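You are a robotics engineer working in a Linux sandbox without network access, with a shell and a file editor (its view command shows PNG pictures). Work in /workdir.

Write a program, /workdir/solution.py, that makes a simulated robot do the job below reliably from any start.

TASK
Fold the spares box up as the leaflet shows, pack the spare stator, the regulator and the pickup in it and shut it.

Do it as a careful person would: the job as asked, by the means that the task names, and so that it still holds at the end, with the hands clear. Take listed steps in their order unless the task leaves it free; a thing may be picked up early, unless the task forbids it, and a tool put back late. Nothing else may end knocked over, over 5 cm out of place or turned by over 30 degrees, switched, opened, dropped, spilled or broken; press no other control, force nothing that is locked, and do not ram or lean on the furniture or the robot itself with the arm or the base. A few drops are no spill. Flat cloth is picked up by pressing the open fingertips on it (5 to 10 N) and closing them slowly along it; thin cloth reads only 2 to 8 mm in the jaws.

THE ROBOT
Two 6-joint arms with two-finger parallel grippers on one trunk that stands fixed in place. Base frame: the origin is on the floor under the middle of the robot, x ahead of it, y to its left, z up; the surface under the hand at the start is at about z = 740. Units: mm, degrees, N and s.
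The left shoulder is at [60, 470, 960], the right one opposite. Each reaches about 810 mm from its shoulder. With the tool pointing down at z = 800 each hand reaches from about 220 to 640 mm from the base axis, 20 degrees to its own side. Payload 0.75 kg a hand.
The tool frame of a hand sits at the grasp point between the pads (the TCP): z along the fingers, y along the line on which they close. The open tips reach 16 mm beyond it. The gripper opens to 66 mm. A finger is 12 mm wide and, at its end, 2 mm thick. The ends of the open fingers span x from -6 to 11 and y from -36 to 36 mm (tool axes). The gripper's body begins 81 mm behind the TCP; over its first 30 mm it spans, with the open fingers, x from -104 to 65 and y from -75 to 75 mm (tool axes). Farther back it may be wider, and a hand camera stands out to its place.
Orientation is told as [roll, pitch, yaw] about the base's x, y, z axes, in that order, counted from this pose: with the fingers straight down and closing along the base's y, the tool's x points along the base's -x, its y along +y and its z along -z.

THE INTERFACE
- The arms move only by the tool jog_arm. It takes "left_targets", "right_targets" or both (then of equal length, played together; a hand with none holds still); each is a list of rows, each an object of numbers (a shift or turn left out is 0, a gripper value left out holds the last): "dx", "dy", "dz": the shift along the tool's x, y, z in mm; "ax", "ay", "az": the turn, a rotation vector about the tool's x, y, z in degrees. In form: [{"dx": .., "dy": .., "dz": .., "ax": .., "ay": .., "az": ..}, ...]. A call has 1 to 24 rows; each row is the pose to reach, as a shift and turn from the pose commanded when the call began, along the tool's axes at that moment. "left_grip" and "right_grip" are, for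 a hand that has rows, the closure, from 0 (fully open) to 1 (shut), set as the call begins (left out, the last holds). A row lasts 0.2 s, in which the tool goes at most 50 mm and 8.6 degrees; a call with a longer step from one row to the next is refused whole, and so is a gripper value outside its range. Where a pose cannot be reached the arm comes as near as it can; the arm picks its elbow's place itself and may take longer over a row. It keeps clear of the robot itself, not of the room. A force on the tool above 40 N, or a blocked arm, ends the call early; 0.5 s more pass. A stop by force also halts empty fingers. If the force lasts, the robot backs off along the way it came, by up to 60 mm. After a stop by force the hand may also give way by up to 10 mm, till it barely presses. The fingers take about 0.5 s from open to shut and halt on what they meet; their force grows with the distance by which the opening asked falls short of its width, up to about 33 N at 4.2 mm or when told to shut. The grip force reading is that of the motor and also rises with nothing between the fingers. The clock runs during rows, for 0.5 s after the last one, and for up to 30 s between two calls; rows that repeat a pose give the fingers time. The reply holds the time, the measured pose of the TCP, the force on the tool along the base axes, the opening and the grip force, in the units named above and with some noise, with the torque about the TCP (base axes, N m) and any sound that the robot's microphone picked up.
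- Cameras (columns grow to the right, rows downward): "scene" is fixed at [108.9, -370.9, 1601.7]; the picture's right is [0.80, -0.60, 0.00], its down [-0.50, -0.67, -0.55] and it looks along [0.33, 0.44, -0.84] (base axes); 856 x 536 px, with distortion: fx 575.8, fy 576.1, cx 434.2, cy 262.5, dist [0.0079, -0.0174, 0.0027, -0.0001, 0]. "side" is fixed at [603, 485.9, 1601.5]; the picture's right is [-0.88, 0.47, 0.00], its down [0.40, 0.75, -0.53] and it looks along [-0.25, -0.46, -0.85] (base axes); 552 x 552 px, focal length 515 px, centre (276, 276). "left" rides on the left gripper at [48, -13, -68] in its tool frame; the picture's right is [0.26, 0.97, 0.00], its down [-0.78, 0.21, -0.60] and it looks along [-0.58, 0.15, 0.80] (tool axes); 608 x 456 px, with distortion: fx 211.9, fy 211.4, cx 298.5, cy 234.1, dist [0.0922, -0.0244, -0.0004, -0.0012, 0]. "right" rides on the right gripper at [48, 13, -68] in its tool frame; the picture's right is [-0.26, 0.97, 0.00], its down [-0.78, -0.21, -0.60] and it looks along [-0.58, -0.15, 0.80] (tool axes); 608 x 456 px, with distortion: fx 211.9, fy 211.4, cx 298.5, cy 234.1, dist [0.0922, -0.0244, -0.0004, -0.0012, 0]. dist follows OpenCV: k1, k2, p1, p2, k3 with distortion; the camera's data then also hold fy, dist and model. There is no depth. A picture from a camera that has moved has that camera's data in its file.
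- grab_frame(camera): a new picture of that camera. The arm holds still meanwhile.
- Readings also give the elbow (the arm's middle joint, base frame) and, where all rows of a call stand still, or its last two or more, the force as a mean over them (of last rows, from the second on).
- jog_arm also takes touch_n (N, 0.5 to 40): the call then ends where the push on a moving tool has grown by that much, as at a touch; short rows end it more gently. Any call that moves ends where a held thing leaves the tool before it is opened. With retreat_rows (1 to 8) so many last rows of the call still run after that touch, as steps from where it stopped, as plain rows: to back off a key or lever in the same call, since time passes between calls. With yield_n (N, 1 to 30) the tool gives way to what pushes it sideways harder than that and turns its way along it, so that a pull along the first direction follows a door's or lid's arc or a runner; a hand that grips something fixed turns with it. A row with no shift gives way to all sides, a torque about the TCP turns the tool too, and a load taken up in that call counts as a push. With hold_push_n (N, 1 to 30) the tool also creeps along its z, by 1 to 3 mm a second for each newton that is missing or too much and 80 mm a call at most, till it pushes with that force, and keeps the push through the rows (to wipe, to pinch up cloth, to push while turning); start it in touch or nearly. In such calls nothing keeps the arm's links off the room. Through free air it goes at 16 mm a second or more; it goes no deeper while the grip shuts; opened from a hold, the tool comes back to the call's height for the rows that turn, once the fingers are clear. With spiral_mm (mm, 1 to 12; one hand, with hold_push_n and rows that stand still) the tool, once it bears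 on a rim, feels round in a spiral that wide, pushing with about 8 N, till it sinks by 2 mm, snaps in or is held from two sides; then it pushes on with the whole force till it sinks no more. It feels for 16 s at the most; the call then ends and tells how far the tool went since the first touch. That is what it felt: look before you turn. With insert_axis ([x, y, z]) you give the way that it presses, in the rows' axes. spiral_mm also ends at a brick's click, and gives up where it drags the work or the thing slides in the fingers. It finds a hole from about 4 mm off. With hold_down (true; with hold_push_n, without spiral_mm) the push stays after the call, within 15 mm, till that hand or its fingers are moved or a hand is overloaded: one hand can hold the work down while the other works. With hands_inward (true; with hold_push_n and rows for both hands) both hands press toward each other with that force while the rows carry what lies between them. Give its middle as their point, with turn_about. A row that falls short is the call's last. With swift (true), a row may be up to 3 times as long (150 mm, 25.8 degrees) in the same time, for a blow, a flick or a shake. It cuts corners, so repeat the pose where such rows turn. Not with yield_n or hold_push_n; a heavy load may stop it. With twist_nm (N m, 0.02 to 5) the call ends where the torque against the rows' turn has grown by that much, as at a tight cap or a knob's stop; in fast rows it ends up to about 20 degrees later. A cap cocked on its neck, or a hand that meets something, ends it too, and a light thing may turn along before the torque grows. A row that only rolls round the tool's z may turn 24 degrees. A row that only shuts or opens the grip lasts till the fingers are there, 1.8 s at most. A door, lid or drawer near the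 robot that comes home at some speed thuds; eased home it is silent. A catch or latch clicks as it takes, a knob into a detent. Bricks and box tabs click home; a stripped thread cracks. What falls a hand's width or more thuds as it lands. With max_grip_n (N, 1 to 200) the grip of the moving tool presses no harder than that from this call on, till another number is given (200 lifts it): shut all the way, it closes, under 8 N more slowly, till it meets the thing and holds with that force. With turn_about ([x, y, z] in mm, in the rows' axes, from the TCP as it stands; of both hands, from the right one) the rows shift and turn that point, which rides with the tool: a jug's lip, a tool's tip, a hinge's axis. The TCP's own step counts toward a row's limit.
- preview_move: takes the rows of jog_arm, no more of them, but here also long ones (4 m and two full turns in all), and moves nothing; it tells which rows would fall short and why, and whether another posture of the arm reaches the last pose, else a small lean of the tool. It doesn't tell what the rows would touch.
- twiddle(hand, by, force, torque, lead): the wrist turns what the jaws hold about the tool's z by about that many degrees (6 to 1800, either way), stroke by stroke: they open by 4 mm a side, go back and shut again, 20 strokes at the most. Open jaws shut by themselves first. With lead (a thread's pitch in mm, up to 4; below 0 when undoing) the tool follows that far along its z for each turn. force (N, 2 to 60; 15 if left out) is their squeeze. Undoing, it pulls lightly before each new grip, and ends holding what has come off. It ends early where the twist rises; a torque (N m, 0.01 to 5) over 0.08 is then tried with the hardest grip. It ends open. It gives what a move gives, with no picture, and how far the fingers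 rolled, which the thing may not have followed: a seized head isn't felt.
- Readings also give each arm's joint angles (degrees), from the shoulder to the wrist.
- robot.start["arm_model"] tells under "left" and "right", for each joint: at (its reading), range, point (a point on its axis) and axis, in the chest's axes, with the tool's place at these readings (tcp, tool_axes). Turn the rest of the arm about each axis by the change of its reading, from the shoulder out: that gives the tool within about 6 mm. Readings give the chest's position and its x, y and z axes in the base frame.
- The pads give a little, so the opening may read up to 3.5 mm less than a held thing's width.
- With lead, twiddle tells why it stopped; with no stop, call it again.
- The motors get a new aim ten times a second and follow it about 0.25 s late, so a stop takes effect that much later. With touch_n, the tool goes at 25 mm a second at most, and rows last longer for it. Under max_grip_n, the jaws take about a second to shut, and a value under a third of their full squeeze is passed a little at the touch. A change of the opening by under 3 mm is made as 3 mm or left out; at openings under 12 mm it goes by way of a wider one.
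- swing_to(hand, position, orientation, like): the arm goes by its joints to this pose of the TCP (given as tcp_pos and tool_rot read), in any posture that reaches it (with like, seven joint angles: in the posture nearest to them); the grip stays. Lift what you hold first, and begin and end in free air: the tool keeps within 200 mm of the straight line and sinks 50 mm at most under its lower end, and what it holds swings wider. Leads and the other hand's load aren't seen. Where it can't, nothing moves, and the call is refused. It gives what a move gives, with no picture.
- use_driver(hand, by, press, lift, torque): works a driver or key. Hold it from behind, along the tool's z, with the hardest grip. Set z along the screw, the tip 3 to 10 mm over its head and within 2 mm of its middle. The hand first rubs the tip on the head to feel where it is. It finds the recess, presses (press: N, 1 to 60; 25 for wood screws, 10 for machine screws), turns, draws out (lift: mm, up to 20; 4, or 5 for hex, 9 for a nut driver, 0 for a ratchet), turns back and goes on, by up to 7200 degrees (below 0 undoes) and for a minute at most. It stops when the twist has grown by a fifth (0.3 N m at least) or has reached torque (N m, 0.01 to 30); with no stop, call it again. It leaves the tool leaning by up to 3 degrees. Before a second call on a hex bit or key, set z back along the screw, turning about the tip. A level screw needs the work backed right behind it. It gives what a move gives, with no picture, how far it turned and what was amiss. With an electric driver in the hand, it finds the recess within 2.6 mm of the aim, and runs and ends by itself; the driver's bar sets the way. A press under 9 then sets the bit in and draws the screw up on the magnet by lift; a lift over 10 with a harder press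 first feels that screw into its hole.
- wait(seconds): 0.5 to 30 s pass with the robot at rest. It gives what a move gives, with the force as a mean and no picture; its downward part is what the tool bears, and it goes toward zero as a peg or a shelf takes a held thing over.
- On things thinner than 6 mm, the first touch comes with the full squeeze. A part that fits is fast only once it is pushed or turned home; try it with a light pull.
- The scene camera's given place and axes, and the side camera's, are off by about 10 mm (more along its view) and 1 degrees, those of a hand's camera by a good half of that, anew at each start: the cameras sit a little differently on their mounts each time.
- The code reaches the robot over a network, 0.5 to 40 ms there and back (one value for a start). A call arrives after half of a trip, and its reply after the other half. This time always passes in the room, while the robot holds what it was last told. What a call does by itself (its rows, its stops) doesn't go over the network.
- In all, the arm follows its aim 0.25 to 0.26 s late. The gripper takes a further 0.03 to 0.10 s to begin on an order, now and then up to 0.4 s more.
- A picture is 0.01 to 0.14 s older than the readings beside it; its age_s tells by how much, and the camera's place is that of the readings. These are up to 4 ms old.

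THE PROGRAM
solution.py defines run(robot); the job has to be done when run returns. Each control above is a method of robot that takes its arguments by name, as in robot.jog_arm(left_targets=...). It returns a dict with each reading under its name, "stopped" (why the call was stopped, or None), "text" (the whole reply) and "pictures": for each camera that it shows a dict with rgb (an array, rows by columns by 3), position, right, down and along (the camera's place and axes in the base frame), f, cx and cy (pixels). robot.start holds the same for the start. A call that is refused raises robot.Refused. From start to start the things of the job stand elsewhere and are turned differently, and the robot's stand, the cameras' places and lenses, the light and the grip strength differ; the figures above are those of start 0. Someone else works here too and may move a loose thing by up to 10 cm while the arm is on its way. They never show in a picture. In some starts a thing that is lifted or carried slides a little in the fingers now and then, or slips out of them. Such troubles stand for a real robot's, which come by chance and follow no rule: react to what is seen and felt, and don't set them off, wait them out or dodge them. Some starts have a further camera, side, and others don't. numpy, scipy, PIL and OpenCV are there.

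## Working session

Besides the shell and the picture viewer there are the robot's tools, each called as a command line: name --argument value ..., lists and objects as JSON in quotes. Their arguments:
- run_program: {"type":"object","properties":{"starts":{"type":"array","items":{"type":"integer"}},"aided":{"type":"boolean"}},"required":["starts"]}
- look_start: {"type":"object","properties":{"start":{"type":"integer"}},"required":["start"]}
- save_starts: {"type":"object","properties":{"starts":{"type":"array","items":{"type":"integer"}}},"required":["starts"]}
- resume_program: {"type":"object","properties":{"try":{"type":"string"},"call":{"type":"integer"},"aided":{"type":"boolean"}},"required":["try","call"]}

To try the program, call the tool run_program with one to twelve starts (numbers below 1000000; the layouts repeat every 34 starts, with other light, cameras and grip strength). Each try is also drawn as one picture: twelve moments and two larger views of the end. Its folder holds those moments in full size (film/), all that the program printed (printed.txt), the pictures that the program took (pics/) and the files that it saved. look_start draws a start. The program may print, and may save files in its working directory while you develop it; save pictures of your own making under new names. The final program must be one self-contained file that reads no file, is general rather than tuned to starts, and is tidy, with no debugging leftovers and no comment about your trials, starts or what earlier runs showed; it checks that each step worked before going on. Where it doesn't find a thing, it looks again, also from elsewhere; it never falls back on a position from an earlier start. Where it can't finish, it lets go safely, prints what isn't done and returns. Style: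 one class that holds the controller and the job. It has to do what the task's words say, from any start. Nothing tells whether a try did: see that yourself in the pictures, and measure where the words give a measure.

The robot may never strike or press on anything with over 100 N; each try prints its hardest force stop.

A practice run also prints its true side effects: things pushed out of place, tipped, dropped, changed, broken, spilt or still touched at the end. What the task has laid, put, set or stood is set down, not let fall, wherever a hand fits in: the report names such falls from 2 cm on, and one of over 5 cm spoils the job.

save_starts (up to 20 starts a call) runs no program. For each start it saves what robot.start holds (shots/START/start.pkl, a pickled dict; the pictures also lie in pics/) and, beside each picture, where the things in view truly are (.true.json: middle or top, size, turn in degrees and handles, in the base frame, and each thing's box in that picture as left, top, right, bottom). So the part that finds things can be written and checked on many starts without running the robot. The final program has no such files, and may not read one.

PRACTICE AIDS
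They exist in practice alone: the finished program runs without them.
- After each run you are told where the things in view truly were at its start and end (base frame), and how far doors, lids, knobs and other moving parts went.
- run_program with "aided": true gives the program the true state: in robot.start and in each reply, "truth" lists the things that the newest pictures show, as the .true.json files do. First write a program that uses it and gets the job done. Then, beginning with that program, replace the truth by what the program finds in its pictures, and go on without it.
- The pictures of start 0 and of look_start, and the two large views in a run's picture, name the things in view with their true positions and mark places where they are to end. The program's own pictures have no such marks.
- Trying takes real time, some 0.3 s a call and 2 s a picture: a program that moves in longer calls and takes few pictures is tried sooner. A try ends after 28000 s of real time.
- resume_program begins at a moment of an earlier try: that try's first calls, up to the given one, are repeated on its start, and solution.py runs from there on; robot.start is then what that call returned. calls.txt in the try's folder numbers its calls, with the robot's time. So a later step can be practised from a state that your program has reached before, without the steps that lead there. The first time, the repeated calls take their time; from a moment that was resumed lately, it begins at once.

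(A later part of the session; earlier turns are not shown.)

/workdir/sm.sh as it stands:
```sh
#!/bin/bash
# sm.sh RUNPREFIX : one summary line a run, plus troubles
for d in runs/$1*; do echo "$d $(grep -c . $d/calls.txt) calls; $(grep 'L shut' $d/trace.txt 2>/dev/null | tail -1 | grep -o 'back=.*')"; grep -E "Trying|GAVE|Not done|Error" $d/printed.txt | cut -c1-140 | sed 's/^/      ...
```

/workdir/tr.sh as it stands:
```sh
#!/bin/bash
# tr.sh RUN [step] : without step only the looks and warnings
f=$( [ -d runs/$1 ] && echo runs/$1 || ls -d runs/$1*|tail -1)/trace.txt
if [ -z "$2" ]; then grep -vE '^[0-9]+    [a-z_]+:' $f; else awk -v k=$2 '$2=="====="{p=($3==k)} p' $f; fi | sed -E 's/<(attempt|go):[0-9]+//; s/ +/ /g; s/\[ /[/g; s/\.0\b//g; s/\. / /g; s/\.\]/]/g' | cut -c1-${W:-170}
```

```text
truly, parts that move: spares box front wall turns from 90 (shut) to 0 (open) degrees: -0 at the start, -2.1 to 90.5 on the way, 89.5 at the end; spares box wall top turns from 90 (shut) to 0 (open) degrees: -0 at the start, -0.6 to 98.3 on the way, 80.7 at the end; spares box left front ear turns from 90 (shut) to 0 (open) degrees: -0 at the start, -78.9 to 163.1 on the way, 89.6 at the end; spares box left side turns from 90 (shut) to 0 (open) degrees: 0 at the start, 0 to 161.6 on the way, 89.9 at the end; spares box inner wall turns from 90 (shut) to 0 (open) degrees: -0 at the start, -0 to 109.9 on the way, 98.4 at the end; spares box right front ear turns from 90 (shut) to 0 (open) degrees: -0 at the start, -78.8 to 162.1 on the way, 89.6 at the end; spares box back wall turns from 90 (shut) to 0 (open) degrees: -0 at the start, -4.8 to 90.5 on the way, 87.7 at the end; spares box right side turns from 90 (shut) to 0 (open) degrees: 0 at the start, 0 to 161.2 on the way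, 89.8 at the end
Trying to pack the pickup: the jaws missed the pickup.
DONE 787

start 281: the program ran to its end; ended at 1033 s after 712 calls; force stops 0; side effects: none; picture: runs/089_start281/film.png
truly, at the start (base frame, mm): spares box middle [437.0, 87.0, 741.0], turned -6.0 degrees; spare stator middle [597.0, -216.0, 753.0], turned -112.0 degrees; spares box inside top [437.0, 88.0, 743.0], turned -6.0 degrees; regulator middle [446.0, -191.0, 751.0], turned -145.0 degrees; pickup middle [283.0, -268.0, 750.0], turned -61.0 degrees; spares box left front ear middle [305.0, -3.0, 741.0], turned to -0.0 degrees (shut 90.0, open 0.0); spares box left side middle [315.0, 99.0, 741.0], turned to 0.0 degrees (shut 90.0, open 0.0); spares box inner wall middle [420.0, -72.0, 741.0], turned to -0.0 degrees (shut 90.0, open 0.0); spares box wall top middle [423.0, -44.0, 741.0], turned to -0.0 degrees (shut 90.0, open 0.0); spares box front wall middle [426.0, -15.0, 741.0], turned to -0.0 degrees (shut 90.0, open 0.0); spares box left back ear middle [326.0, 200.0, 741.0], turned to 0.0 degrees (shut 90.0, open 0.0); spares box back wall middle [447.0, 188.0, 741.0], turned to -0.0 degrees (shut 90.0, open 0.0); spares box right front ear middle [548.0, -28.0, 741.0], turned to -0.0 degrees (shut 90.0, open 0.0); spares box left lid wing middle [347.0, 299.0, 741.0], turned to 0.0 degrees (shut 90.0, open 0.0); spares box right side middle [558.0, 74.0, 741.0], turned to 0.0 degrees (shut 90.0, open 0.0); spares box lid middle [457.0, 285.0, 741.0], turned to 0.0 degrees (shut 90.0, open 0.0)
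truly, at the end (base frame, mm): spares box middle [393.0, -87.0, 741.0], turned 5.0 degrees; spares box inside top [393.0, -85.0, 743.0], turned 5.0 degrees; spares box wall top middle [399.0, -160.0, 793.0], turned to 80.5 degrees (shut 90.0, open 0.0); spares box front wall middle [400.0, -163.0, 767.0], turned to 89.5 degrees (shut 90.0, open 0.0); spares box lid flap middle [399.0, -152.0, 773.0], turned to 87.8 degrees (shut 90.0, open 0.0); spares box inner wall middle [399.0, -156.0, 769.0], turned to 98.6 degrees (shut 90.0, open 0.0); spares box lid middle [392.0, -80.0, 793.0], turned to 91.8 degrees (shut 90.0, open 0.0); spares box left lid wing middle [301.0, -91.0, 774.0], turned to 89.3 degrees (shut 90.0, open 0.0); spares box left side middle [296.0, -95.0, 767.0], turned to 89.5 degrees (shut 90.0, open 0.0); spares box right lid wing middle [484.0, -75.0, 774.0], turned to 89.3 degrees (shut 90.0, open 0.0); spares box right side middle [489.0, -78.0, 767.0], turned to 89.5 degrees (shut 90.0, open 0.0); spares box back wall middle [386.0, -9.0, 767.0], turned to 87.5 degrees (shut 90.0, open 0.0); leaflet middle [705.0, 152.0, 873.0], turned -88.0 degrees; nozzle cap middle [376.0, -654.0, 757.0], turned 93.0 degrees; nozzle cap middle [310.0, -654.0, 757.0], turned 90.0 degrees; nozzle middle [460.0, -645.0, 764.0], turned 90.0 degrees
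truly, parts that move: spares box left front ear turns from 90 (shut) to 0 (open) degrees: -0 at the start, -78.9 to 161.5 on the way, 89.6 at the end; spares box left side turns from 90 (shut) to 0 (open) degrees: 0 at the start, 0 to 161.7 on the way, 89.5 at the end; spares box inner wall turns from 90 (shut) to 0 (open) degrees: -0 at the start, -0 to 109.2 on the way, 98.6 at the end; spares box wall top turns from 90 (shut) to 0 (open) degrees: -0 at the start, -0.6 to 98.5 on the way, 80.5 at the end; spares box front wall turns from 90 (shut) to 0 (open) degrees: -0 at the start, -4.6 to 90.6 on the way, 89.5 at the end; spares box left back ear turns from 90 (shut) to 0 (open) degrees: 0 at the start, -78.9 to 163.8 on the way, 89.4 at the end; spares box back wall turns from 90 (shut) to 0 (open) degrees: -0 at the start, -3.2 to 90.5 on the way, 87.5 at the end; spares box right front ear turns from 90 (shut) to 0 (open) degrees: -0 at the start, -78.9 to 160 on the way, 89.6 at the end
DONE 712

start 282: the program ran to its end; ended at 1171 s after 813 calls; force stops 0; side effects: none; picture: runs/089_start282/film.png
truly, at the start (base frame, mm): spares box middle [402.0, 144.0, 741.0], turned -1.0 degrees; spare stator middle [562.0, -126.0, 753.0], turned 50.0 degrees; spares box inside top [402.0, 146.0, 743.0], turned -1.0 degrees; regulator middle [425.0, -99.0, 751.0], turned 68.0 degrees; pickup middle [337.0, -192.0, 750.0], turned 164.0 degrees; spares box inner wall middle [399.0, -16.0, 741.0], turned to -0.0 degrees (shut 90.0, open 0.0); spares box wall top middle [400.0, 13.0, 741.0], turned to -0.0 degrees (shut 90.0, open 0.0); spares box front wall middle [400.0, 42.0, 741.0], turned to -0.0 degrees (shut 90.0, open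 0.0); spares box left side middle [280.0, 146.0, 741.0], turned to 0.0 degrees (shut 90.0, open 0.0); spares box left front ear middle [278.0, 44.0, 741.0], turned to -0.0 degrees (shut 90.0, open 0.0); spares box right front ear middle [522.0, 39.0, 741.0], turned to -0.0 degrees (shut 90.0, open 0.0); spares box left back ear middle [282.0, 248.0, 741.0], turned to 0.0 degrees (shut 90.0, open 0.0); spares box back wall middle [404.0, 246.0, 741.0], turned to -0.0 degrees (shut 90.0, open 0.0); spares box left lid wing middle [294.0, 348.0, 741.0], turned to 0.0 degrees (shut 90.0, open 0.0); spares box lid middle [406.0, 343.0, 741.0], turned to 0.0 degrees (shut 90.0, open 0.0); spares box right side middle [524.0, 142.0, 741.0], turned to 0.0 degrees (shut 90.0, open 0.0)
truly, at the end (base frame, mm): spares box inside top [393.0, -85.0, 743.0], turned 0.0 degrees; spares box wall top middle [394.0, -160.0, 793.0], turned to 80.6 degrees (shut 90.0, open 0.0); spares box front wall middle [394.0, -163.0, 767.0], turned to 89.5 degrees (shut 90.0, open 0.0); spares box inner wall middle [394.0, -156.0, 769.0], turned to 98.5 degrees (shut 90.0, open 0.0); spares box lid flap middle [394.0, -152.0, 770.0], turned to 86.9 degrees (shut 90.0, open 0.0); spares box lid middle [393.0, -79.0, 792.0], turned to 92.9 degrees (shut 90.0, open 0.0); spares box left lid wing middle [301.0, -83.0, 772.0], turned to 88.8 degrees (shut 90.0, open 0.0); spares box left side middle [297.0, -87.0, 767.0], turned to 89.8 degrees (shut 90.0, open 0.0); spares box right lid wing middle [485.0, -82.0, 772.0], turned to 88.9 degrees (shut 90.0, open 0.0); spares box right side middle [490.0, -86.0, 767.0], turned to 89.7 degrees (shut 90.0, open 0.0); nozzle cap middle [376.0, -554.0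, 757.0], turned 93.0 degrees; nozzle cap middle [310.0, -554.0, 757.0], turned 90.0 degrees; nozzle middle [460.0, -545.0, 764.0], turned 90.0 degrees; spares box back wall middle [393.0, -9.0, 767.0], turned to 87.5 degrees (shut 90.0, open 0.0); nozzle middle [460.0, -595.0, 764.0], turned 90.0 degrees; primer bottle middle [545.0, -575.0, 785.0], turned -90.0 degrees
truly, parts that move: spares box inner wall turns from 90 (shut) to 0 (open) degrees: -0 at the start, -0 to 111.3 on the way, 98.5 at the end; spares box wall top turns from 90 (shut) to 0 (open) degrees: -0 at the start, -0.6 to 98.4 on the way, 80.6 at the end; spares box front wall turns from 90 (shut) to 0 (open) degrees: -0 at the start, -3.2 to 90.6 on the way, 89.5 at the end; spares box left side turns from 90 (shut) to 0 (open) degrees: 0 at the start, 0 to 161.7 on the way, 89.8 at the end; spares box left front ear turns from 90 (shut) to 0 (open) degrees: -0 at the start, -78.9 to 163.4 on the way, 89.6 at the end; spares box right front ear turns from 90 (shut) to 0 (open) degrees: -0 at the start, -78.7 to 163.1 on the way, 89.6 at the end; spares box left back ear turns from 90 (shut) to 0 (open) degrees: 0 at the start, -78.9 to 161.3 on the way, 89.5 at the end; spares box back wall turns from 90 (shut) to 0 (open) degrees: -0 at the start, -2.9 to 90.5 on the way, 87.5 at the end
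DONE 813

start 283: the program ran to its end; ended at 1142 s after 788 calls; force stops 0; side effects: none; picture: runs/089_start283/film.png
truly, at the start (base frame, mm): spares box middle [296.0, 103.0, 741.0], turned 24.0 degrees; spare stator middle [420.0, -255.0, 753.0], turned 58.0 degrees; spares box inside top [295.0, 105.0, 743.0], turned 24.0 degrees; regulator middle [300.0, -158.0, 751.0], turned -111.0 degrees; pickup middle [383.0, -144.0, 750.0], turned 157.0 degrees; spares box right side middle [407.0, 153.0, 741.0], turned to 0.0 degrees (shut 90.0, open 0.0); spares box front wall middle [337.0, 10.0, 741.0], turned to -0.0 degrees (shut 90.0, open 0.0); spares box right front ear middle [449.0, 60.0, 741.0], turned to -0.0 degrees (shut 90.0, open 0.0); spares box wall top middle [349.0, -17.0, 741.0], turned to -0.0 degrees (shut 90.0, open 0.0); spares box back wall middle [254.0, 196.0, 741.0], turned to -0.0 degrees (shut 90.0, open 0.0); spares box right back ear middle [365.0, 246.0, 741.0], turned to 0.0 degrees (shut 90.0, open 0.0); spares box inner wall middle [361.0, -42.0, 741.0], turned to -0.0 degrees (shut 90.0, open 0.0); spares box left side middle [184.0, 53.0, 741.0], turned to 0.0 degrees (shut 90.0, open 0.0); spares box left front ear middle [226.0, -40.0, 741.0], turned to -0.0 degrees (shut 90.0, open 0.0); leaflet middle [612.0, 139.0, 873.0], turned -87.0 degrees; spares box left back ear middle [143.0, 146.0, 741.0], turned to 0.0 degrees (shut 90.0, open 0.0)
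truly, at the end (base frame, mm): spares box middle [396.0, -89.0, 741.0], turned 0.0 degrees; spares box inside top [396.0, -87.0, 743.0], turned 0.0 degrees; spares box wall top middle [396.0, -162.0, 793.0], turned to 81.2 degrees (shut 90.0, open 0.0); spares box front wall middle [396.0, -165.0, 767.0], turned to 89.5 degrees (shut 90.0, open 0.0); spares box lid flap middle [396.0, -154.0, 775.0], turned to 88.4 degrees (shut 90.0, open 0.0); spares box inner wall middle [396.0, -158.0, 768.0], turned to 97.9 degrees (shut 90.0, open 0.0); spares box lid middle [396.0, -81.0, 794.0], turned to 91.1 degrees (shut 90.0, open 0.0); spares box left lid wing middle [303.0, -85.0, 775.0], turned to 88.3 degrees (shut 90.0, open 0.0); spares box left side middle [299.0, -88.0, 767.0], turned to 89.5 degrees (shut 90.0, open 0.0); spares box right lid wing middle [488.0, -85.0, 775.0], turned to 88.5 degrees (shut 90.0, open 0.0); spares box right side middle [493.0, -89.0, 767.0], turned to 89.8 degrees (shut 90.0, open 0.0); leaflet middle [625.0, 138.0, 873.0], turned -90.0 degrees; spares box back wall middle [396.0, -11.0, 767.0], turned to 87.4 degrees (shut 90.0, open 0.0); nozzle middle [360.0, -645.0, 764.0], turned 90.0 degrees; nozzle cap middle [276.0, -654.0, 757.0], turned 93.0 degrees; primer bottle middle [445.0, -675.0, 785.0], turned -90.0 degrees
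truly, parts that move: spares box right side turns from 90 (shut) to 0 (open) degrees: 0 at the start, 0 to 161.2 on the way, 89.8 at the end; spares box front wall turns from 90 (shut) to 0 (open) degrees: -0 at the start, -4.3 to 90.6 on the way, 89.5 at the end; spares box right front ear turns from 90 (shut) to 0 (open) degrees: -0 at the start, -78.5 to 163.1 on the way, 89.6 at the end; spares box wall top turns from 90 (shut) to 0 (open) degrees: -0 at the start, -0.6 to 98.4 on the way, 81.2 at the end; spares box back wall turns from 90 (shut) to 0 (open) degrees: -0 at the start, -4.3 to 90.5 on the way, 87.4 at the end; spares box right back ear turns from 90 (shut) to 0 (open) degrees: 0 at the start, -78.5 to 166.1 on the way, 89.4 at the end; spares box inner wall turns from 90 (shut) to 0 (open) degrees: -0 at the start, -0 to 109.5 on the way, 97.9 at the end; spares box left side turns from 90 (shut) to 0 (open) degrees: 0 at the start, 0 to 160.6 on the way, 89.5 at the end
Trying to move the regulator out of the way: the jaws missed the regulator.
DONE 788

start 284: the program ran to its end; ended at 1242 s after 890 calls; force stops 0; side effects: none; picture: runs/089_start284/film.png
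truly, at the start (base frame, mm): spares box middle [379.0, 93.0, 741.0], turned -178.0 degrees; spare stator middle [504.0, -405.0, 753.0], turned 114.0 degrees; spares box inside top [379.0, 91.0, 743.0], turned -178.0 degrees; regulator middle [308.0, -410.0, 751.0], turned -91.0 degrees; pickup middle [532.0, -262.0, 750.0], turned -103.0 degrees; spares box back wall middle [383.0, -10.0, 741.0], turned to -0.0 degrees (shut 90.0, open 0.0); spares box right back ear middle [261.0, -13.0, 741.0], turned to 0.0 degrees (shut 90.0, open 0.0); spares box right side middle [257.0, 89.0, 741.0], turned to 0.0 degrees (shut 90.0, open 0.0); spares box lid middle [386.0, -106.0, 741.0], turned to 0.0 degrees (shut 90.0, open 0.0); spares box left back ear middle [504.0, -5.0, 741.0], turned to 0.0 degrees (shut 90.0, open 0.0); spares box left side middle [501.0, 97.0, 741.0], turned to 0.0 degrees (shut 90.0, open 0.0); spares box right lid wing middle [274.0, -113.0, 741.0], turned to 0.0 degrees (shut 90.0, open 0.0); spares box front wall middle [376.0, 195.0, 741.0], turned to -0.0 degrees (shut 90.0, open 0.0); spares box right front ear middle [254.0, 191.0, 741.0], turned to -0.0 degrees (shut 90.0, open 0.0); spares box wall top middle [375.0, 224.0, 741.0], turned to -0.0 degrees (shut 90.0, open 0.0); spares box left lid wing middle [497.0, -106.0, 741.0], turned to 0.0 degrees (shut 90.0, open 0.0)
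truly, at the end (base frame, mm): spares box middle [394.0, -80.0, 741.0], turned 1.0 degrees; spares box inside top [394.0, -78.0, 743.0], turned 1.0 degrees; spares box wall top middle [396.0, -153.0, 793.0], turned to 78.4 degrees (shut 90.0, open 0.0); spares box front wall middle [396.0, -157.0, 767.0], turned to 89.6 degrees (shut 90.0, open 0.0); spares box lid flap middle [395.0, -145.0, 773.0], turned to 87.8 degrees (shut 90.0, open 0.0); spares box inner wall middle [396.0, -150.0, 769.0], turned to 100.6 degrees (shut 90.0, open 0.0); spares box lid middle [394.0, -73.0, 793.0], turned to 91.8 degrees (shut 90.0, open 0.0); spares box left lid wing middle [301.0, -78.0, 774.0], turned to 89.0 degrees (shut 90.0, open 0.0); spares box left side middle [297.0, -82.0, 767.0], turned to 90.0 degrees (shut 90.0, open 0.0); spares box right lid wing middle [486.0, -74.0, 774.0], turned to 89.8 degrees (shut 90.0, open 0.0); spares box right side middle [490.0, -78.0, 767.0], turned to 89.8 degrees (shut 90.0, open 0.0); spares box back wall middle [392.0, -2.0, 767.0], turned to 87.5 degrees (shut 90.0, open 0.0)
truly, parts that move: spares box back wall turns from 90 (shut) to 0 (open) degrees: -0 at the start, -4.1 to 90.5 on the way, 87.5 at the end; spares box right back ear turns from 90 (shut) to 0 (open) degrees: 0 at the start, -78.6 to 164.2 on the way, 89.4 at the end; spares box right side turns from 90 (shut) to 0 (open) degrees: 0 at the start, 0 to 161.1 on the way, 89.8 at the end; spares box lid turns from 90 (shut) to 0 (open) degrees: 0 at the start, -0.5 to 92.5 on the way, 91.8 at the end; spares box left back ear turns from 90 (shut) to 0 (open) degrees: 0 at the start, -78.9 to 164.1 on the way, 89.5 at the end; spares box left side turns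 from 90 (shut) to 0 (open) degrees: 0 at the start, 0 to 162 on the way, 90 at the end; spares box right lid wing turns from 90 (shut) to 0 (open) degrees: 0 at the start, 0 to 172 on the way, 89.8 at the end; spares box front wall turns from 90 (shut) to 0 (open) degrees: -0 at the start, -2.6 to 90.6 on the way, 89.6 at the end
DONE 890

start 285: the program ran to its end; ended at 1064 s after 751 calls; force stops 0; side effects: none; picture: runs/089_start285/film.png
truly, at the start (base frame, mm): spares box middle [401.0, 110.0, 741.0], turned 35.0 degrees; spare stator middle [472.0, -313.0, 753.0], turned -17.0 degrees; spares box inside top [400.0, 111.0, 743.0], turned 35.0 degrees; regulator middle [333.0, -311.0, 751.0], turned -40.0 degrees; pickup middle [303.0, -138.0, 750.0], turned -131.0 degrees; spares box left side middle [301.0, 40.0, 741.0], turned to 0.0 degrees (shut 90.0, open 0.0); spares box left front ear middle [360.0, -44.0, 741.0], turned to -0.0 degrees (shut 90.0, open 0.0); spares box front wall middle [460.0, 26.0, 741.0], turned to -0.0 degrees (shut 90.0, open 0.0); spares box left back ear middle [243.0, 124.0, 741.0], turned to 0.0 degrees (shut 90.0, open 0.0); spares box back wall middle [343.0, 194.0, 741.0], turned to -0.0 degrees (shut 90.0, open 0.0); spares box wall top middle [476.0, 2.0, 741.0], turned to -0.0 degrees (shut 90.0, open 0.0); spares box inner wall middle [492.0, -21.0, 741.0], turned to -0.0 degrees (shut 90.0, open 0.0); spares box right side middle [502.0, 179.0, 741.0], turned to 0.0 degrees (shut 90.0, open 0.0); spares box left lid wing middle [194.0, 212.0, 741.0], turned to 0.0 degrees (shut 90.0, open 0.0); spares box right front ear middle [560.0, 95.0, 741.0], turned to -0.0 degrees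 (shut 90.0, open 0.0); spares box lid middle [288.0, 273.0, 741.0], turned to -0.0 degrees (shut 90.0, open 0.0)
truly, at the end (base frame, mm): spares box middle [398.0, -90.0, 741.0], turned 3.0 degrees; spares box wall top middle [402.0, -164.0, 793.0], turned to 80.1 degrees (shut 90.0, open 0.0); spares box front wall middle [402.0, -167.0, 767.0], turned to 89.5 degrees (shut 90.0, open 0.0); spares box lid flap middle [401.0, -155.0, 774.0], turned to 88.1 degrees (shut 90.0, open 0.0); spares box inner wall middle [401.0, -160.0, 769.0], turned to 99.0 degrees (shut 90.0, open 0.0); spares box lid middle [397.0, -83.0, 794.0], turned to 91.4 degrees (shut 90.0, open 0.0); spares box left lid wing middle [306.0, -92.0, 774.0], turned to 89.7 degrees (shut 90.0, open 0.0); spares box left side middle [301.0, -95.0, 767.0], turned to 89.7 degrees (shut 90.0, open 0.0); spares box right lid wing middle [488.0, -82.0, 775.0], turned to 94.3 degrees (shut 90.0, open 0.0); spares box right side middle [494.0, -85.0, 767.0], turned to 89.7 degrees (shut 90.0, open 0.0); spares box back wall middle [393.0, -13.0, 767.0], turned to 87.5 degrees (shut 90.0, open 0.0); leaflet middle [696.0, 163.0, 873.0], turned -90.0 degrees; nozzle middle [410.0, -645.0, 764.0], turned 90.0 degrees; nozzle cap middle [326.0, -654.0, 757.0], turned 93.0 degrees; nozzle cap middle [260.0, -654.0, 757.0], turned 90.0 degrees; primer bottle middle [495.0, -675.0, 785.0], turned -90.0 degrees
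truly, parts that move: spares box left side turns from 90 (shut) to 0 (open) degrees: 0 at the start, 0 to 161.8 on the way, 89.7 at the end; spares box left front ear turns from 90 (shut) to 0 (open) degrees: -0 at the start, -78.8 to 164.4 on the way, 89.6 at the end; spares box front wall turns from 90 (shut) to 0 (open) degrees: -0 at the start, -2.6 to 90.6 on the way, 89.5 at the end; spares box left back ear turns from 90 (shut) to 0 (open) degrees: 0 at the start, -78.9 to 164.8 on the way, 89.5 at the end; spares box back wall turns from 90 (shut) to 0 (open) degrees: -0 at the start, -4.2 to 90.5 on the way, 87.5 at the end; spares box wall top turns from 90 (shut) to 0 (open) degrees: -0 at the start, -0.5 to 98.4 on the way, 80.1 at the end; spares box inner wall turns from 90 (shut) to 0 (open) degrees: -0 at the start, -0 to 108.5 on the way, 99 at the end; spares box right side turns from 90 (shut) to 0 (open) degrees: 0 at the start, 0 to 161.3 on the way, 89.7 at the end
DONE 751

start 286: the program ran to its end; ended at 1025 s after 718 calls; force stops 0; side effects: none; picture: runs/089_start286/film.png
truly, at the start (base frame, mm): spares box middle [341.0, 89.0, 741.0], turned -22.0 degrees; spare stator middle [427.0, -413.0, 753.0], turned 21.0 degrees; spares box inside top [342.0, 91.0, 743.0], turned -22.0 degrees; regulator middle [297.0, -277.0, 751.0], turned -41.0 degrees; pickup middle [496.0, -215.0, 750.0], turned -120.0 degrees; spares box front wall middle [304.0, -6.0, 741.0], turned to -0.0 degrees (shut 90.0, open 0.0); spares box wall top middle [293.0, -33.0, 741.0], turned to -0.0 degrees (shut 90.0, open 0.0); spares box inner wall middle [283.0, -59.0, 741.0], turned to -0.0 degrees (shut 90.0, open 0.0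); spares box left front ear middle [190.0, 39.0, 741.0], turned to -0.0 degrees (shut 90.0, open 0.0); spares box left side middle [228.0, 134.0, 741.0], turned to 0.0 degrees (shut 90.0, open 0.0); spares box right front ear middle [417.0, -51.0, 741.0], turned to -0.0 degrees (shut 90.0, open 0.0); spares box right side middle [455.0, 45.0, 741.0], turned to 0.0 degrees (shut 90.0, open 0.0); spares box back wall middle [379.0, 184.0, 741.0], turned to -0.0 degrees (shut 90.0, open 0.0); spares box left back ear middle [265.0, 229.0, 741.0], turned to 0.0 degrees (shut 90.0, open 0.0); spares box right back ear middle [492.0, 139.0, 741.0], turned to 0.0 degrees (shut 90.0, open 0.0); spares box lid middle [414.0, 275.0, 741.0], turned to 0.0 degrees (shut 90.0, open 0.0)
truly, at the end (base frame, mm): spares box middle [383.0, -90.0, 741.0], turned 2.0 degrees; spares box inside top [383.0, -88.0, 743.0], turned 2.0 degrees; spares box wall top middle [386.0, -163.0, 793.0], turned to 80.4 degrees (shut 90.0, open 0.0); spares box front wall middle [386.0, -167.0, 767.0], turned to 89.5 degrees (shut 90.0, open 0.0); spares box lid flap middle [386.0, -155.0, 773.0], turned to 87.8 degrees (shut 90.0, open 0.0); spares box inner wall middle [386.0, -160.0, 769.0], turned to 98.6 degrees (shut 90.0, open 0.0); spares box lid middle [383.0, -83.0, 793.0], turned to 91.9 degrees (shut 90.0, open 0.0); spares box left lid wing middle [291.0, -90.0, 774.0], turned to 88.9 degrees (shut 90.0, open 0.0); spares box left side middle [287.0, -94.0, 767.0], turned to 89.6 degrees (shut 90.0, open 0.0); spares box right lid wing middle [475.0, -82.0, 774.0], turned to 89.2 degrees (shut 90.0, open 0.0); spares box right side middle [480.0, -86.0, 767.0], turned to 89.6 degrees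 (shut 90.0, open 0.0); spares box back wall middle [380.0, -12.0, 767.0], turned to 87.5 degrees (shut 90.0, open 0.0); leaflet middle [670.0, 46.0, 873.0], turned -93.0 degrees; nozzle middle [360.0, -695.0, 764.0], turned 90.0 degrees
truly, parts that move: spares box front wall turns from 90 (shut) to 0 (open) degrees: -0 at the start, -4.1 to 90.6 on the way, 89.5 at the end; spares box wall top turns from 90 (shut) to 0 (open) degrees: -0 at the start, -0.7 to 98.4 on the way, 80.4 at the end; spares box inner wall turns from 90 (shut) to 0 (open) degrees: -0 at the start, -0 to 106.4 on the way, 98.6 at the end; spares box left front ear turns from 90 (shut) to 0 (open) degrees: -0 at the start, -78.9 to 162.2 on the way, 89.6 at the end; spares box left side turns from 90 (shut) to 0 (open) degrees: 0 at the start, 0 to 161.7 on the way, 89.6 at the end; spares box right front ear turns from 90 (shut) to 0 (open) degrees: -0 at the start, -76.8 to 165.5 on the way, 89.6 at the end; spares box right side turns from 90 (shut) to 0 (open) degrees: 0 at the start, 0 to 160.7 on the way, 89.6 at the end; spares box back wall turns from 90 (shut) to 0 (open) degrees: -0 at the start, -2 to 90.6 on the way, 87.5 at the end
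DONE 718

start 287: the program ran to its end; ended at 1026 s after 745 calls; force stops 0; side effects: none; picture: runs/089_start287/film.png
truly, at the start (base frame, mm): spares box middle [323.0, 100.0, 741.0], turned 10.0 degrees; spare stator middle [551.0, -97.0, 753.0], turned 8.0 degrees; spares box inside top [323.0, 102.0, 743.0], turned 10.0 degrees; regulator middle [356.0, -341.0, 751.0], turned -118.0 degrees; pickup middle [475.0, -257.0, 750.0], turned -32.0 degrees; spares box front wall middle [341.0, -1.0, 741.0], turned to -0.0 degrees (shut 90.0, open 0.0); spares box left side middle [203.0, 79.0, 741.0], turned to 0.0 degrees (shut 90.0, open 0.0); spares box left front ear middle [221.0, -22.0, 741.0], turned to -0.0 degrees (shut 90.0, open 0.0); spares box wall top middle [346.0, -29.0, 741.0], turned to -0.0 degrees (shut 90.0, open 0.0); spares box inner wall middle [351.0, -57.0, 741.0], turned to -0.0 degrees (shut 90.0, open 0.0); spares box back wall middle [305.0, 201.0, 741.0], turned to -0.0 degrees (shut 90.0, open 0.0); spares box left back ear middle [185.0, 179.0, 741.0], turned to 0.0 degrees (shut 90.0, open 0.0); spares box right side middle [444.0, 122.0, 741.0], turned to 0.0 degrees (shut 90.0, open 0.0); spares box right front ear middle [461.0, 21.0, 741.0], turned to -0.0 degrees (shut 90.0, open 0.0); spares box right back ear middle [426.0, 222.0, 741.0], turned to 0.0 degrees (shut 90.0, open 0.0); spares box lid middle [288.0, 296.0, 741.0], turned to 0.0 degrees (shut 90.0, open 0.0)
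truly, at the end (base frame, mm): spares box middle [390.0, -81.0, 741.0], turned 2.0 degrees; spares box inside top [390.0, -79.0, 743.0], turned 2.0 degrees; spares box wall top middle [393.0, -154.0, 793.0], turned to 81.0 degrees (shut 90.0, open 0.0); spares box front wall middle [393.0, -158.0, 767.0], turned to 89.5 degrees (shut 90.0, open 0.0); spares box inner wall middle [393.0, -150.0, 768.0], turned to 98.1 degrees (shut 90.0, open 0.0); spares box lid flap middle [393.0, -146.0, 772.0], turned to 87.5 degrees (shut 90.0, open 0.0); spares box lid middle [390.0, -74.0, 793.0], turned to 92.1 degrees (shut 90.0, open 0.0); spares box left lid wing middle [298.0, -80.0, 773.0], turned to 88.6 degrees (shut 90.0, open 0.0); spares box left side middle [294.0, -84.0, 767.0], turned to 89.9 degrees (shut 90.0, open 0.0); leaflet middle [623.0, 225.0, 873.0], turned -91.0 degrees; spares box right lid wing middle [483.0, -74.0, 773.0], turned to 88.6 degrees (shut 90.0, open 0.0); spares box right side middle [487.0, -77.0, 767.0], turned to 89.8 degrees (shut 90.0, open 0.0); spares box back wall middle [388.0, -3.0, 767.0], turned to 87.5 degrees (shut 90.0, open 0.0); nozzle middle [360.0, -645.0, 764.0], turned 90.0 degrees; primer bottle middle [445.0, -675.0, 785.0], turned -90.0 degrees; nozzle middle [360.0, -695.0, 764.0], turned 90.0 degrees
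truly, parts that move: spares box front wall turns from 90 (shut) to 0 (open) degrees: -0 at the start, -3.9 to 90.6 on the way, 89.5 at the end; spares box left side turns from 90 (shut) to 0 (open) degrees: 0 at the start, 0 to 161.8 on the way, 89.9 at the end; spares box left front ear turns from 90 (shut) to 0 (open) degrees: -0 at the start, -78.9 to 163.8 on the way, 89.6 at the end; spares box wall top turns from 90 (shut) to 0 (open) degrees: -0 at the start, -0.5 to 98.4 on the way, 81 at the end; spares box inner wall turns from 90 (shut) to 0 (open) degrees: -0 at the start, -0 to 109.2 on the way, 98.1 at the end; spares box back wall turns from 90 (shut) to 0 (open) degrees: -0 at the start, -3.1 to 90.5 on the way, 87.5 at the end; spares box left back ear turns from 90 (shut) to 0 (open) degrees: 0 at the start, -78.9 to 164 on the way, 89.4 at the end; spares box right side turns from 90 (shut) to 0 (open) degrees: 0 at the start, 0 to 160.9 on the way, 89.8 at the end
DONE 745

start 288: the program ran to its end; ended at 1165 s after 794 calls; force stops 0; side effects: none; picture: runs/089_start288/film.png
truly, at the start (base frame, mm): spares box middle [468.0, 244.0, 741.0], turned 34.0 degrees; spare stator middle [524.0, -177.0, 753.0], turned 73.0 degrees; spares box inside top [467.0, 246.0, 743.0], turned 34.0 degrees; regulator middle [514.0, -58.0, 751.0], turned -66.0 degrees; pickup middle [307.0, -129.0, 750.0], turned 81.0 degrees; spares box back wall middle [411.0, 329.0, 741.0], turned to -0.0 degrees (shut 90.0, open 0.0); spares box left back ear middle [310.0, 261.0, 741.0], turned to 0.0 degrees (shut 90.0, open 0.0); spares box left side middle [366.0, 176.0, 741.0], turned to 0.0 degrees (shut 90.0, open 0.0); spares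 box lid middle [357.0, 410.0, 741.0], turned to -0.0 degrees (shut 90.0, open 0.0); spares box left lid wing middle [263.0, 351.0, 741.0], turned to 0.0 degrees (shut 90.0, open 0.0); spares box front wall middle [524.0, 159.0, 741.0], turned to -0.0 degrees (shut 90.0, open 0.0); spares box left front ear middle [423.0, 91.0, 741.0], turned to -0.0 degrees (shut 90.0, open 0.0); spares box right back ear middle [513.0, 396.0, 741.0], turned to 0.0 degrees (shut 90.0, open 0.0); spares box right side middle [569.0, 312.0, 741.0], turned to 0.0 degrees (shut 90.0, open 0.0); spares box wall top middle [540.0, 135.0, 741.0], turned to -0.0 degrees (shut 90.0, open 0.0); spares box right lid wing middle [448.0, 474.0, 741.0], turned to 0.0 degrees (shut 90.0, open 0.0)
truly, at the end (base frame, mm): spares box middle [384.0, -89.0, 741.0], turned 1.0 degrees; spares box inside top [384.0, -88.0, 743.0], turned 1.0 degrees; spares box wall top middle [385.0, -163.0, 793.0], turned to 80.4 degrees (shut 90.0, open 0.0); spares box front wall middle [385.0, -166.0, 767.0], turned to 89.5 degrees (shut 90.0, open 0.0); spares box lid flap middle [385.0, -155.0, 773.0], turned to 87.6 degrees (shut 90.0, open 0.0); spares box inner wall middle [385.0, -159.0, 769.0], turned to 98.6 degrees (shut 90.0, open 0.0); spares box lid middle [384.0, -82.0, 793.0], turned to 92.1 degrees (shut 90.0, open 0.0); spares box left lid wing middle [291.0, -87.0, 774.0], turned to 88.7 degrees (shut 90.0, open 0.0); spares box left side middle [287.0, -91.0, 767.0], turned to 89.9 degrees (shut 90.0, open 0.0); nozzle cap middle [376.0, -504.0, 757.0], turned 93.0 degrees; nozzle cap middle [310.0, -504.0, 757.0], turned 90.0 degrees; nozzle middle [460.0, -495.0, 764.0], turned 90.0 degrees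; spares box right lid wing middle [476.0, -84.0, 774.0], turned to 89.7 degrees (shut 90.0, open 0.0); spares box right side middle [480.0, -88.0, 767.0], turned to 89.8 degrees (shut 90.0, open 0.0); nozzle middle [460.0, -545.0, 764.0], turned 90.0 degrees; spares box back wall middle [382.0, -12.0, 767.0], turned to 87.5 degrees (shut 90.0, open 0.0)
truly, parts that move: spares box back wall turns from 90 (shut) to 0 (open) degrees: -0 at the start, -3 to 90.5 on the way, 87.5 at the end; spares box left back ear turns from 90 (shut) to 0 (open) degrees: 0 at the start, -78.9 to 162.4 on the way, 89.5 at the end; spares box left side turns from 90 (shut) to 0 (open) degrees: 0 at the start, 0 to 161.8 on the way, 89.9 at the end; spares box lid turns from 90 (shut) to 0 (open) degrees: -0 at the start, -0.3 to 92.5 on the way, 92.1 at the end; spares box left lid wing turns from 90 (shut) to 0 (open) degrees: 0 at the start, 0 to 172 on the way, 88.7 at the end; spares box front wall turns from 90 (shut) to 0 (open) degrees: -0 at the start, -1.6 to 90.6 on the way, 89.5 at the end; spares box left front ear turns from 90 (shut) to 0 (open) degrees: -0 at the start, -78.9 to 163.9 on the way, 89.6 at the end; spares box right back ear turns from 90 (shut) to 0 (open) degrees: 0 at the start, -77.9 to 163.5 on the way, 89.4 at the end
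DONE 794

start 291: the program ran to its end; ended at 1017 s after 711 calls; force stops 0; side effects: none; picture: runs/089_start291/film.png
truly, at the start (base frame, mm): spares box middle [354.0, 87.0, 741.0], turned 5.0 degrees; spare stator middle [615.0, -140.0, 753.0], turned -111.0 degrees; spares box inside top [354.0, 89.0, 743.0], turned 5.0 degrees; regulator middle [344.0, -241.0, 751.0], turned 101.0 degrees; pickup middle [383.0, -140.0, 750.0], turned -39.0 degrees; spares box inner wall middle [368.0, -72.0, 741.0], turned to -0.0 degrees (shut 90.0, open 0.0); spares box wall top middle [365.0, -43.0, 741.0], turned to -0.0 degrees (shut 90.0, open 0.0); spares box front wall middle [363.0, -14.0, 741.0], turned to -0.0 degrees (shut 90.0, open 0.0); spares box back wall middle [345.0, 189.0, 741.0], turned to -0.0 degrees (shut 90.0, open 0.0); spares box left side middle [232.0, 77.0, 741.0], turned to 0.0 degrees (shut 90.0, open 0.0); spares box right side middle [476.0, 98.0, 741.0], turned to 0.0 degrees (shut 90.0, open 0.0); spares box left back ear middle [224.0, 179.0, 741.0], turned to 0.0 degrees (shut 90.0, open 0.0); spares box right front ear middle [484.0, -4.0, 741.0], turned to -0.0 degrees (shut 90.0, open 0.0); spares box left front ear middle [241.0, -25.0, 741.0], turned to -0.0 degrees (shut 90.0, open 0.0); spares box right back ear middle [467.0, 199.0, 741.0], turned to 0.0 degrees (shut 90.0, open 0.0); spares box lid middle [337.0, 286.0, 741.0], turned to 0.0 degrees (shut 90.0, open 0.0)
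truly, at the end (base frame, mm): spares box middle [389.0, -81.0, 741.0], turned 2.0 degrees; spares box inside top [389.0, -79.0, 743.0], turned 2.0 degrees; spares box wall top middle [392.0, -154.0, 793.0], turned to 79.1 degrees (shut 90.0, open 0.0); spares box front wall middle [392.0, -158.0, 767.0], turned to 89.6 degrees (shut 90.0, open 0.0); spares box inner wall middle [392.0, -150.0, 769.0], turned to 99.9 degrees (shut 90.0, open 0.0); spares box lid flap middle [391.0, -146.0, 771.0], turned to 87.0 degrees (shut 90.0, open 0.0); spares box lid middle [389.0, -74.0, 792.0], turned to 92.7 degrees (shut 90.0, open 0.0); spares box left lid wing middle [297.0, -80.0, 773.0], turned to 88.0 degrees (shut 90.0, open 0.0); spares box left side middle [293.0, -84.0, 767.0], turned to 89.9 degrees (shut 90.0, open 0.0); spares box right lid wing middle [481.0, -74.0, 773.0], turned to 89.0 degrees (shut 90.0, open 0.0); spares box right side middle [486.0, -78.0, 767.0], turned to 89.9 degrees (shut 90.0, open 0.0); leaflet middle [668.0, 217.0, 873.0], turned -85.0 degrees; spares box back wall middle [387.0, -3.0, 767.0], turned to 87.5 degrees (shut 90.0, open 0.0); nozzle middle [410.0, -595.0, 764.0], turned 90.0 degrees; nozzle cap middle [326.0, -604.0, 757.0], turned 93.0 degrees; primer bottle middle [495.0, -625.0, 785.0], turned -90.0 degrees
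truly, parts that move: spares box inner wall turns from 90 (shut) to 0 (open) degrees: -0 at the start, -0 to 112.2 on the way, 99.9 at the end; spares box wall top turns from 90 (shut) to 0 (open) degrees: -0 at the start, -0.5 to 98.5 on the way, 79.1 at the end; spares box front wall turns from 90 (shut) to 0 (open) degrees: -0 at the start, -2.7 to 90.6 on the way, 89.6 at the end; spares box back wall turns from 90 (shut) to 0 (open) degrees: -0 at the start, -4.6 to 90.5 on the way, 87.5 at the end; spares box left side turns from 90 (shut) to 0 (open) degrees: 0 at the start, 0 to 161.9 on the way, 89.9 at the end; spares box right side turns from 90 (shut) to 0 (open) degrees: 0 at the start, 0 to 161.2 on the way, 89.9 at the end; spares box left back ear turns from 90 (shut) to 0 (open) degrees: 0 at the start, -78.9 to 164.6 on the way, 89.5 at the end; spares box right front ear turns from 90 (shut) to 0 (open) degrees: -0 at the start, -78.8 to 162 on the way, 89.6 at the end
DONE 711
```

```bash
cd /workdir && ./sm.sh 089; grep -n -B14 -A6 "Trying" runs/089_start249/trace.txt | sed -E 's/<(attempt|go):[0-9]+//; s/ +/ /g' | cut -c1-190
```

```text
runs/089_start244 797 calls; back=85/88 lid=91/93
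runs/089_start249 773 calls; back=88/88 lid=84/92
     Trying to turn the ears in: stopped in row 3 (left hand): the force on the tool passed its limit at 40 N (the readings are from after the st
runs/089_start280 787 calls; back=97/88 lid=84/95
     Trying to pack the pickup: the jaws missed the pickup.
runs/089_start281 712 calls; back=88/88 lid=82/92
runs/089_start282 813 calls; back=92/88 lid=89/93
runs/089_start283 788 calls; back=95/87 lid=84/91
     Trying to move the regulator out of the way: the jaws missed the regulator.
263 ! approach:329<raise_flap:1079 ['left'] {'plat': 0}
264 ! raise_flap:1081<fold_flap:1578 ['left'] {'plat': 0}
runs/089_start284 890 calls; back=88/88 lid=90/92
runs/089_start285 751 calls; back=86/88 lid=90/91
runs/089_start286 718 calls; back=87/88 lid=86/92
runs/089_start287 745 calls; back=88/88 lid=84/92
runs/089_start288 794 calls; back=88/88 lid=87/92
runs/089_start291 711 calls; back=87/88 lid=90/93
149-291 touch_down:959<hold:986 l tip [ 0.6 149.6 5.9] miss [-0.6 0.4 1.8] F [-1. 1. 3.] w 66.0
150-292 touch_down:959<hold:986 l tip [ 1. 148. 5.8] miss [-1. 1.9 -2. ] F [-1. 3. 9.] w 66.0
151-293 bear:969<hold:987 l tip [ 1.2 148.2 5.5] miss [-0.3 -0.2 0.2] F [-3. -2. 10.] w 66.0
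152-294 bear:972<hold:987 l tip [ 1. 148.2 5.2] miss [-0.2 -0.2 0.5] F [-1. -3. 14.] w 65.8
153-295 bear:969<turn_in:1611 l tip [ 1.1 147.7 5.3] miss [-0.1 0.3 -0.1] F [-4. 5. 19.] w 66.0
154-300 L fold_ear:1120<turn_in:1612 2 241 0.8 [343.5 19.6 2.8] [347.0, 14.0] 2.0 front ear+=-29/-31 side+=90/90
155-301 fold_ear:1122<turn_in:1612 r tip [ 120.2 -108.1 42.7] miss [-3.2 -1.7 -3.7] F [ 1. -1. 1.] w 35.8
156-305 fold_ear:1127<turn_in:1612 r tip [ 90.4 -36.6 40. ] miss [-0. 3.9 -0. ] F [ -7. -11. 4.] w 2.2
157-306 fold_ear:1128<turn_in:1612 r tip [ 62.3 -73.3 42.7] miss [-2.9 0.2 1.1] F [ 6. 5. -3.] w 2.0
158-308 fold_ear:1132<turn_in:1612 r tip [ 60.6 -136.4 100.8] miss [-1.2 -1.7 -2. ] F [ 4. 2. -1.] w 36.0
159-312 L turn_in:1613 4 704 0.75 [347.5 17.9 3.4] [351.0, 14.0] 3.0 front ear+=87/86 side+=90/90
160-312 ===== 10 turn the ears in ('front ear-',) 454.9 21:21
161-314 bear:969<drag:1001 l tip [ 0.4 149.5 5.3] miss [-0.2 -0.2 0.1] F [-4. 2. 16.] w 66.0
162-315 # ['stops so far: 1, the hardest at 40 N', 'stopped in row 3 (left hand): the force on the tool passed its limit at 40 N (the readings are from after the stop); the commanded pose is
163:>> Trying to turn the ears in: stopped in row 3 (left hand): the force on the tool passed its limit at 40 N (the readings are from after the stop); the commanded pose is now the measured
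164-315 LETGO None
165-317 let_go:1720<let_go:1857 l tip [ 7.3 173.6 71. ] miss [-3.2 2.9 -6.3] F [ 2. -2. -1.] w 66.0
166-324 L search:925<relocate:948 4 897 0.77 [350.3 16.8 3.3] [354.0, 13.0] 3.0 front ear-=-38/-41 side-=89/90
167-324 L search:925<relocate:948 4 901 0.77 [350.2 16.8 3.3] [354.0, 13.0] 3.0 front ear-=-38/-41 side-=89/90
168-329 L hold:985<turn_in:1608 2 397 0.73 [350.1 16.8 3.3] [354.0, 13.0] 3.0 
169-330 touch_down:956<hold:986 l tip [ -2.5 148.6 13.6] miss [2.3 1.3 2.1] F [-2. 0. 2.] w 66.0
```

```bash
cd /workdir && for r in 280 283; do grep -B7 -A9 "Trying" runs/089_start$r/trace.txt | sed -E 's/<(attempt|go):[0-9]+//; s/ +/ /g' | cut -c1-190; echo; done; for r in 244 249; do W=170 ./tr.sh 089_start$r | grep -E "^[0-9]+ (P|S|=====) " | head -16; done
```

```text
684 put:1407<pack:1485 r tip [46.2 13. 17.1] miss [-0.2 1. 3.9] F [1. 1. 0.] w 55.2
685 put:1409<pack:1485 r tip [44.3 9.9 6.6] miss [1.7 4.1 3.4] F [-3. -3. 5.] w 55.2
687 put:1413<pack:1485 r tip [45.5 10.4 44.9] miss [-1.3 -0.4 -3.2] F [ 1. 1. -2.] w 66.0
690 P regulator 0.66 [443. -75.] err -0,0,-1 tilt 0
690 ===== 18 pack the pickup ('pickup',) 951.9 28:42
695 P pickup 0.87 [ 534. -266.] err -9,4,-1 tilt 0
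697 pick:1382<pack:1468 r tip [ 136.1 -180.9 7.1] miss [ 1.4 -1.4 -0.1] F [ 1. -0. 1.] w 66.0
>> Trying to pack the pickup: the jaws missed the pickup.
698 LETGO None
700 let_go:1720<let_go:1857 r tip [ 136.4 -180.6 76.1] miss [-0.6 -0.4 -3.7] F [-1. -0. -2.] w 0.0
707 L search:925<relocate:948 4 247 0.41 [396.9 -82. -0.2] [397.0, -83.0] 0.0 
707 L search:925<relocate:948 4 255 0.42 [396.9 -82.1 -0.1] [397.0, -83.0] 0.0 
711 P pickup -0.33 [ 505. -300.] err -102,-2,89 tilt 0
723 S pickup 0.89 [ 607. -297.] err 0,1,1 tilt 0 | regulator 0.50 [ 469. -144.] err 26,-69,93 tilt 0 | stator 0.30 [ 333. -136.] err -25,-55,18 tilt 0
728 P pickup 0.67 [ 607. -297.] err 0,1,-1 tilt 0
731 pick:1382<pack:1468 r tip [ 211.1 -213.9 8.7] miss [-0.4 -0.5 -1.7] F [0. 0. 1.] w 65.6
733 lift_part:1420<pack:1478 r tip [ 211.4 -213.3 47.1] miss [-0.7 -1.1 1.9] F [ 0. 0. -2.] w 25.2

30 ===== 1 find the parts () 41.2 14:42
40 S pickup 0.92 [ 384. -143.] err 1,1,3 tilt 0 | stator 0.83 [ 422. -252.] err 2,3,1 tilt 0 | regulator 0.79 [ 302. -157.] err 2,1,1 tilt 0
41 edge 204.0 vacant 346 [ 300. -400.] [ 600. -250.]
41 ===== 2 move the stator out of the way ('stator',) 87.5 16:10
41 ===== 3 move the regulator out of the way ('regulator',) 87.5 16:10
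46 P regulator 0.70 [ 299. -156.] err 2,5,1 tilt 0
49 pick:1382<set_aside:1447 r tip [-102.9 -239.3 7.1] miss [ 0.9 -0.5 -1.1] F [ 0. -0. 2.] w 66.0
>> Trying to move the regulator out of the way: the jaws missed the regulator.
50 LETGO None
52 let_go:1720<let_go:1857 r tip [-102. -239.9 72.1] miss [-0.9 0.3 -0.1] F [ 1. -0. -2.] w 0.0
59 L search:925<relocate:948 4 469 0.62 [292.8 104.6 24.4] [296.0, 103.0] 24.0 
59 L search:925<relocate:948 4 469 0.62 [292.9 104.5 24.4] [296.0, 103.0] 24.0 
63 P regulator 0.17 [ 339. -137.] err 99,88,-170 tilt 0
75 S pickup 0.93 [ 384. -143.] err 1,1,3 tilt 0 | stator 0.83 [ 422. -251.] err 2,4,1 tilt 0 | regulator 0.68 [ 240. -224.] err 0,1,0 tilt 0
83 S pickup 0.93 [ 384. -143.] err 1,1,3 tilt 0 | stator 0.85 [ 422. -251.] err 2,4,1 tilt 0 | regulator 0.68 [ 240. -224.] err 0,1,0 tilt 0
89 P regulator 0.74 [ 240. -223.] err 0,2,0 tilt 0
92 ! pick:1382<set_aside:1447 ['right'] {'plat': 10}

0 ===== 0 find the blank () 0 13:12
30 ===== 1 find the parts () 41 14:46
41 S stator 0.84 [497 -226] err -1,3,0 tilt 0 | regulator 0.79 [515 -105] err -3,2,1 tilt 0 | pickup 0.76 [286 -96] err -2,1,1 tilt 0
42 ===== 2 move the stator out of the way ('stator',) 81.9 16:00
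48 P stator 0.77 [493 -226] err -5,3,0 tilt 0
61 ===== 3 move the regulator out of the way ('regulator',) 110 16:18
66 P regulator 0.83 [513 -103] err -5,4,1 tilt 0
78 ===== 4 move the pickup out of the way ('pickup',) 133.2 16:32
85 P pickup 0.74 [285 -97] err -3,0,5 tilt 0
96 ===== 5 raise the far side ('+',) 163 16:50
195 ===== 6 raise the near side ('-',) 280.6 18:46
270 ===== 7 turn the ears in ('back ear-',) 362.5 20:09
304 ===== 8 turn the ears in ('back ear+',) 411.2 21:02
336 ===== 9 turn the ears in ('front ear+',) 455.5 21:48
366 ===== 10 turn the ears in ('front ear-',) 506.7 22:30
394 ===== 11 roll the front wall over and lock it () 550.2 23:20
0 ===== 0 find the blank () 0 12:54
30 ===== 1 find the parts () 42.1 14:16
40 S pickup 0.93 [382 -144] err -1,0,1 tilt 0 | stator 0.82 [421 -254] err 1,0,3 tilt 0 | regulator 0.71 [303 -158] err 3,0,-1 tilt 0
41 ===== 2 move the stator out of the way ('stator',) 84.6 15:47
41 ===== 3 move the regulator out of the way ('regulator',) 84.6 15:47
46 P regulator 0.62 [299 -155] err -1,3,1 tilt 0
59 ===== 4 move the pickup out of the way ('pickup',) 110.1 16:03
64 P pickup 0.74 [381 -144] err -2,0,1 tilt 0
75 ===== 5 raise the far side ('+',) 133 16:17
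165 ===== 6 raise the near side ('-',) 246.9 18:00
223 ===== 7 turn the ears in ('back ear-',) 314.9 19:07
252 ===== 8 turn the ears in ('back ear+',) 359.9 19:50
280 ===== 9 turn the ears in ('front ear+',) 401.3 20:38
312 ===== 10 turn the ears in ('front ear-',) 454.9 21:21
363 ===== 11 roll the front wall over and lock it () 527.1 22:31
420 ===== 12 fold the lid's flap and wings ('flap',) 604.8 23:44
```

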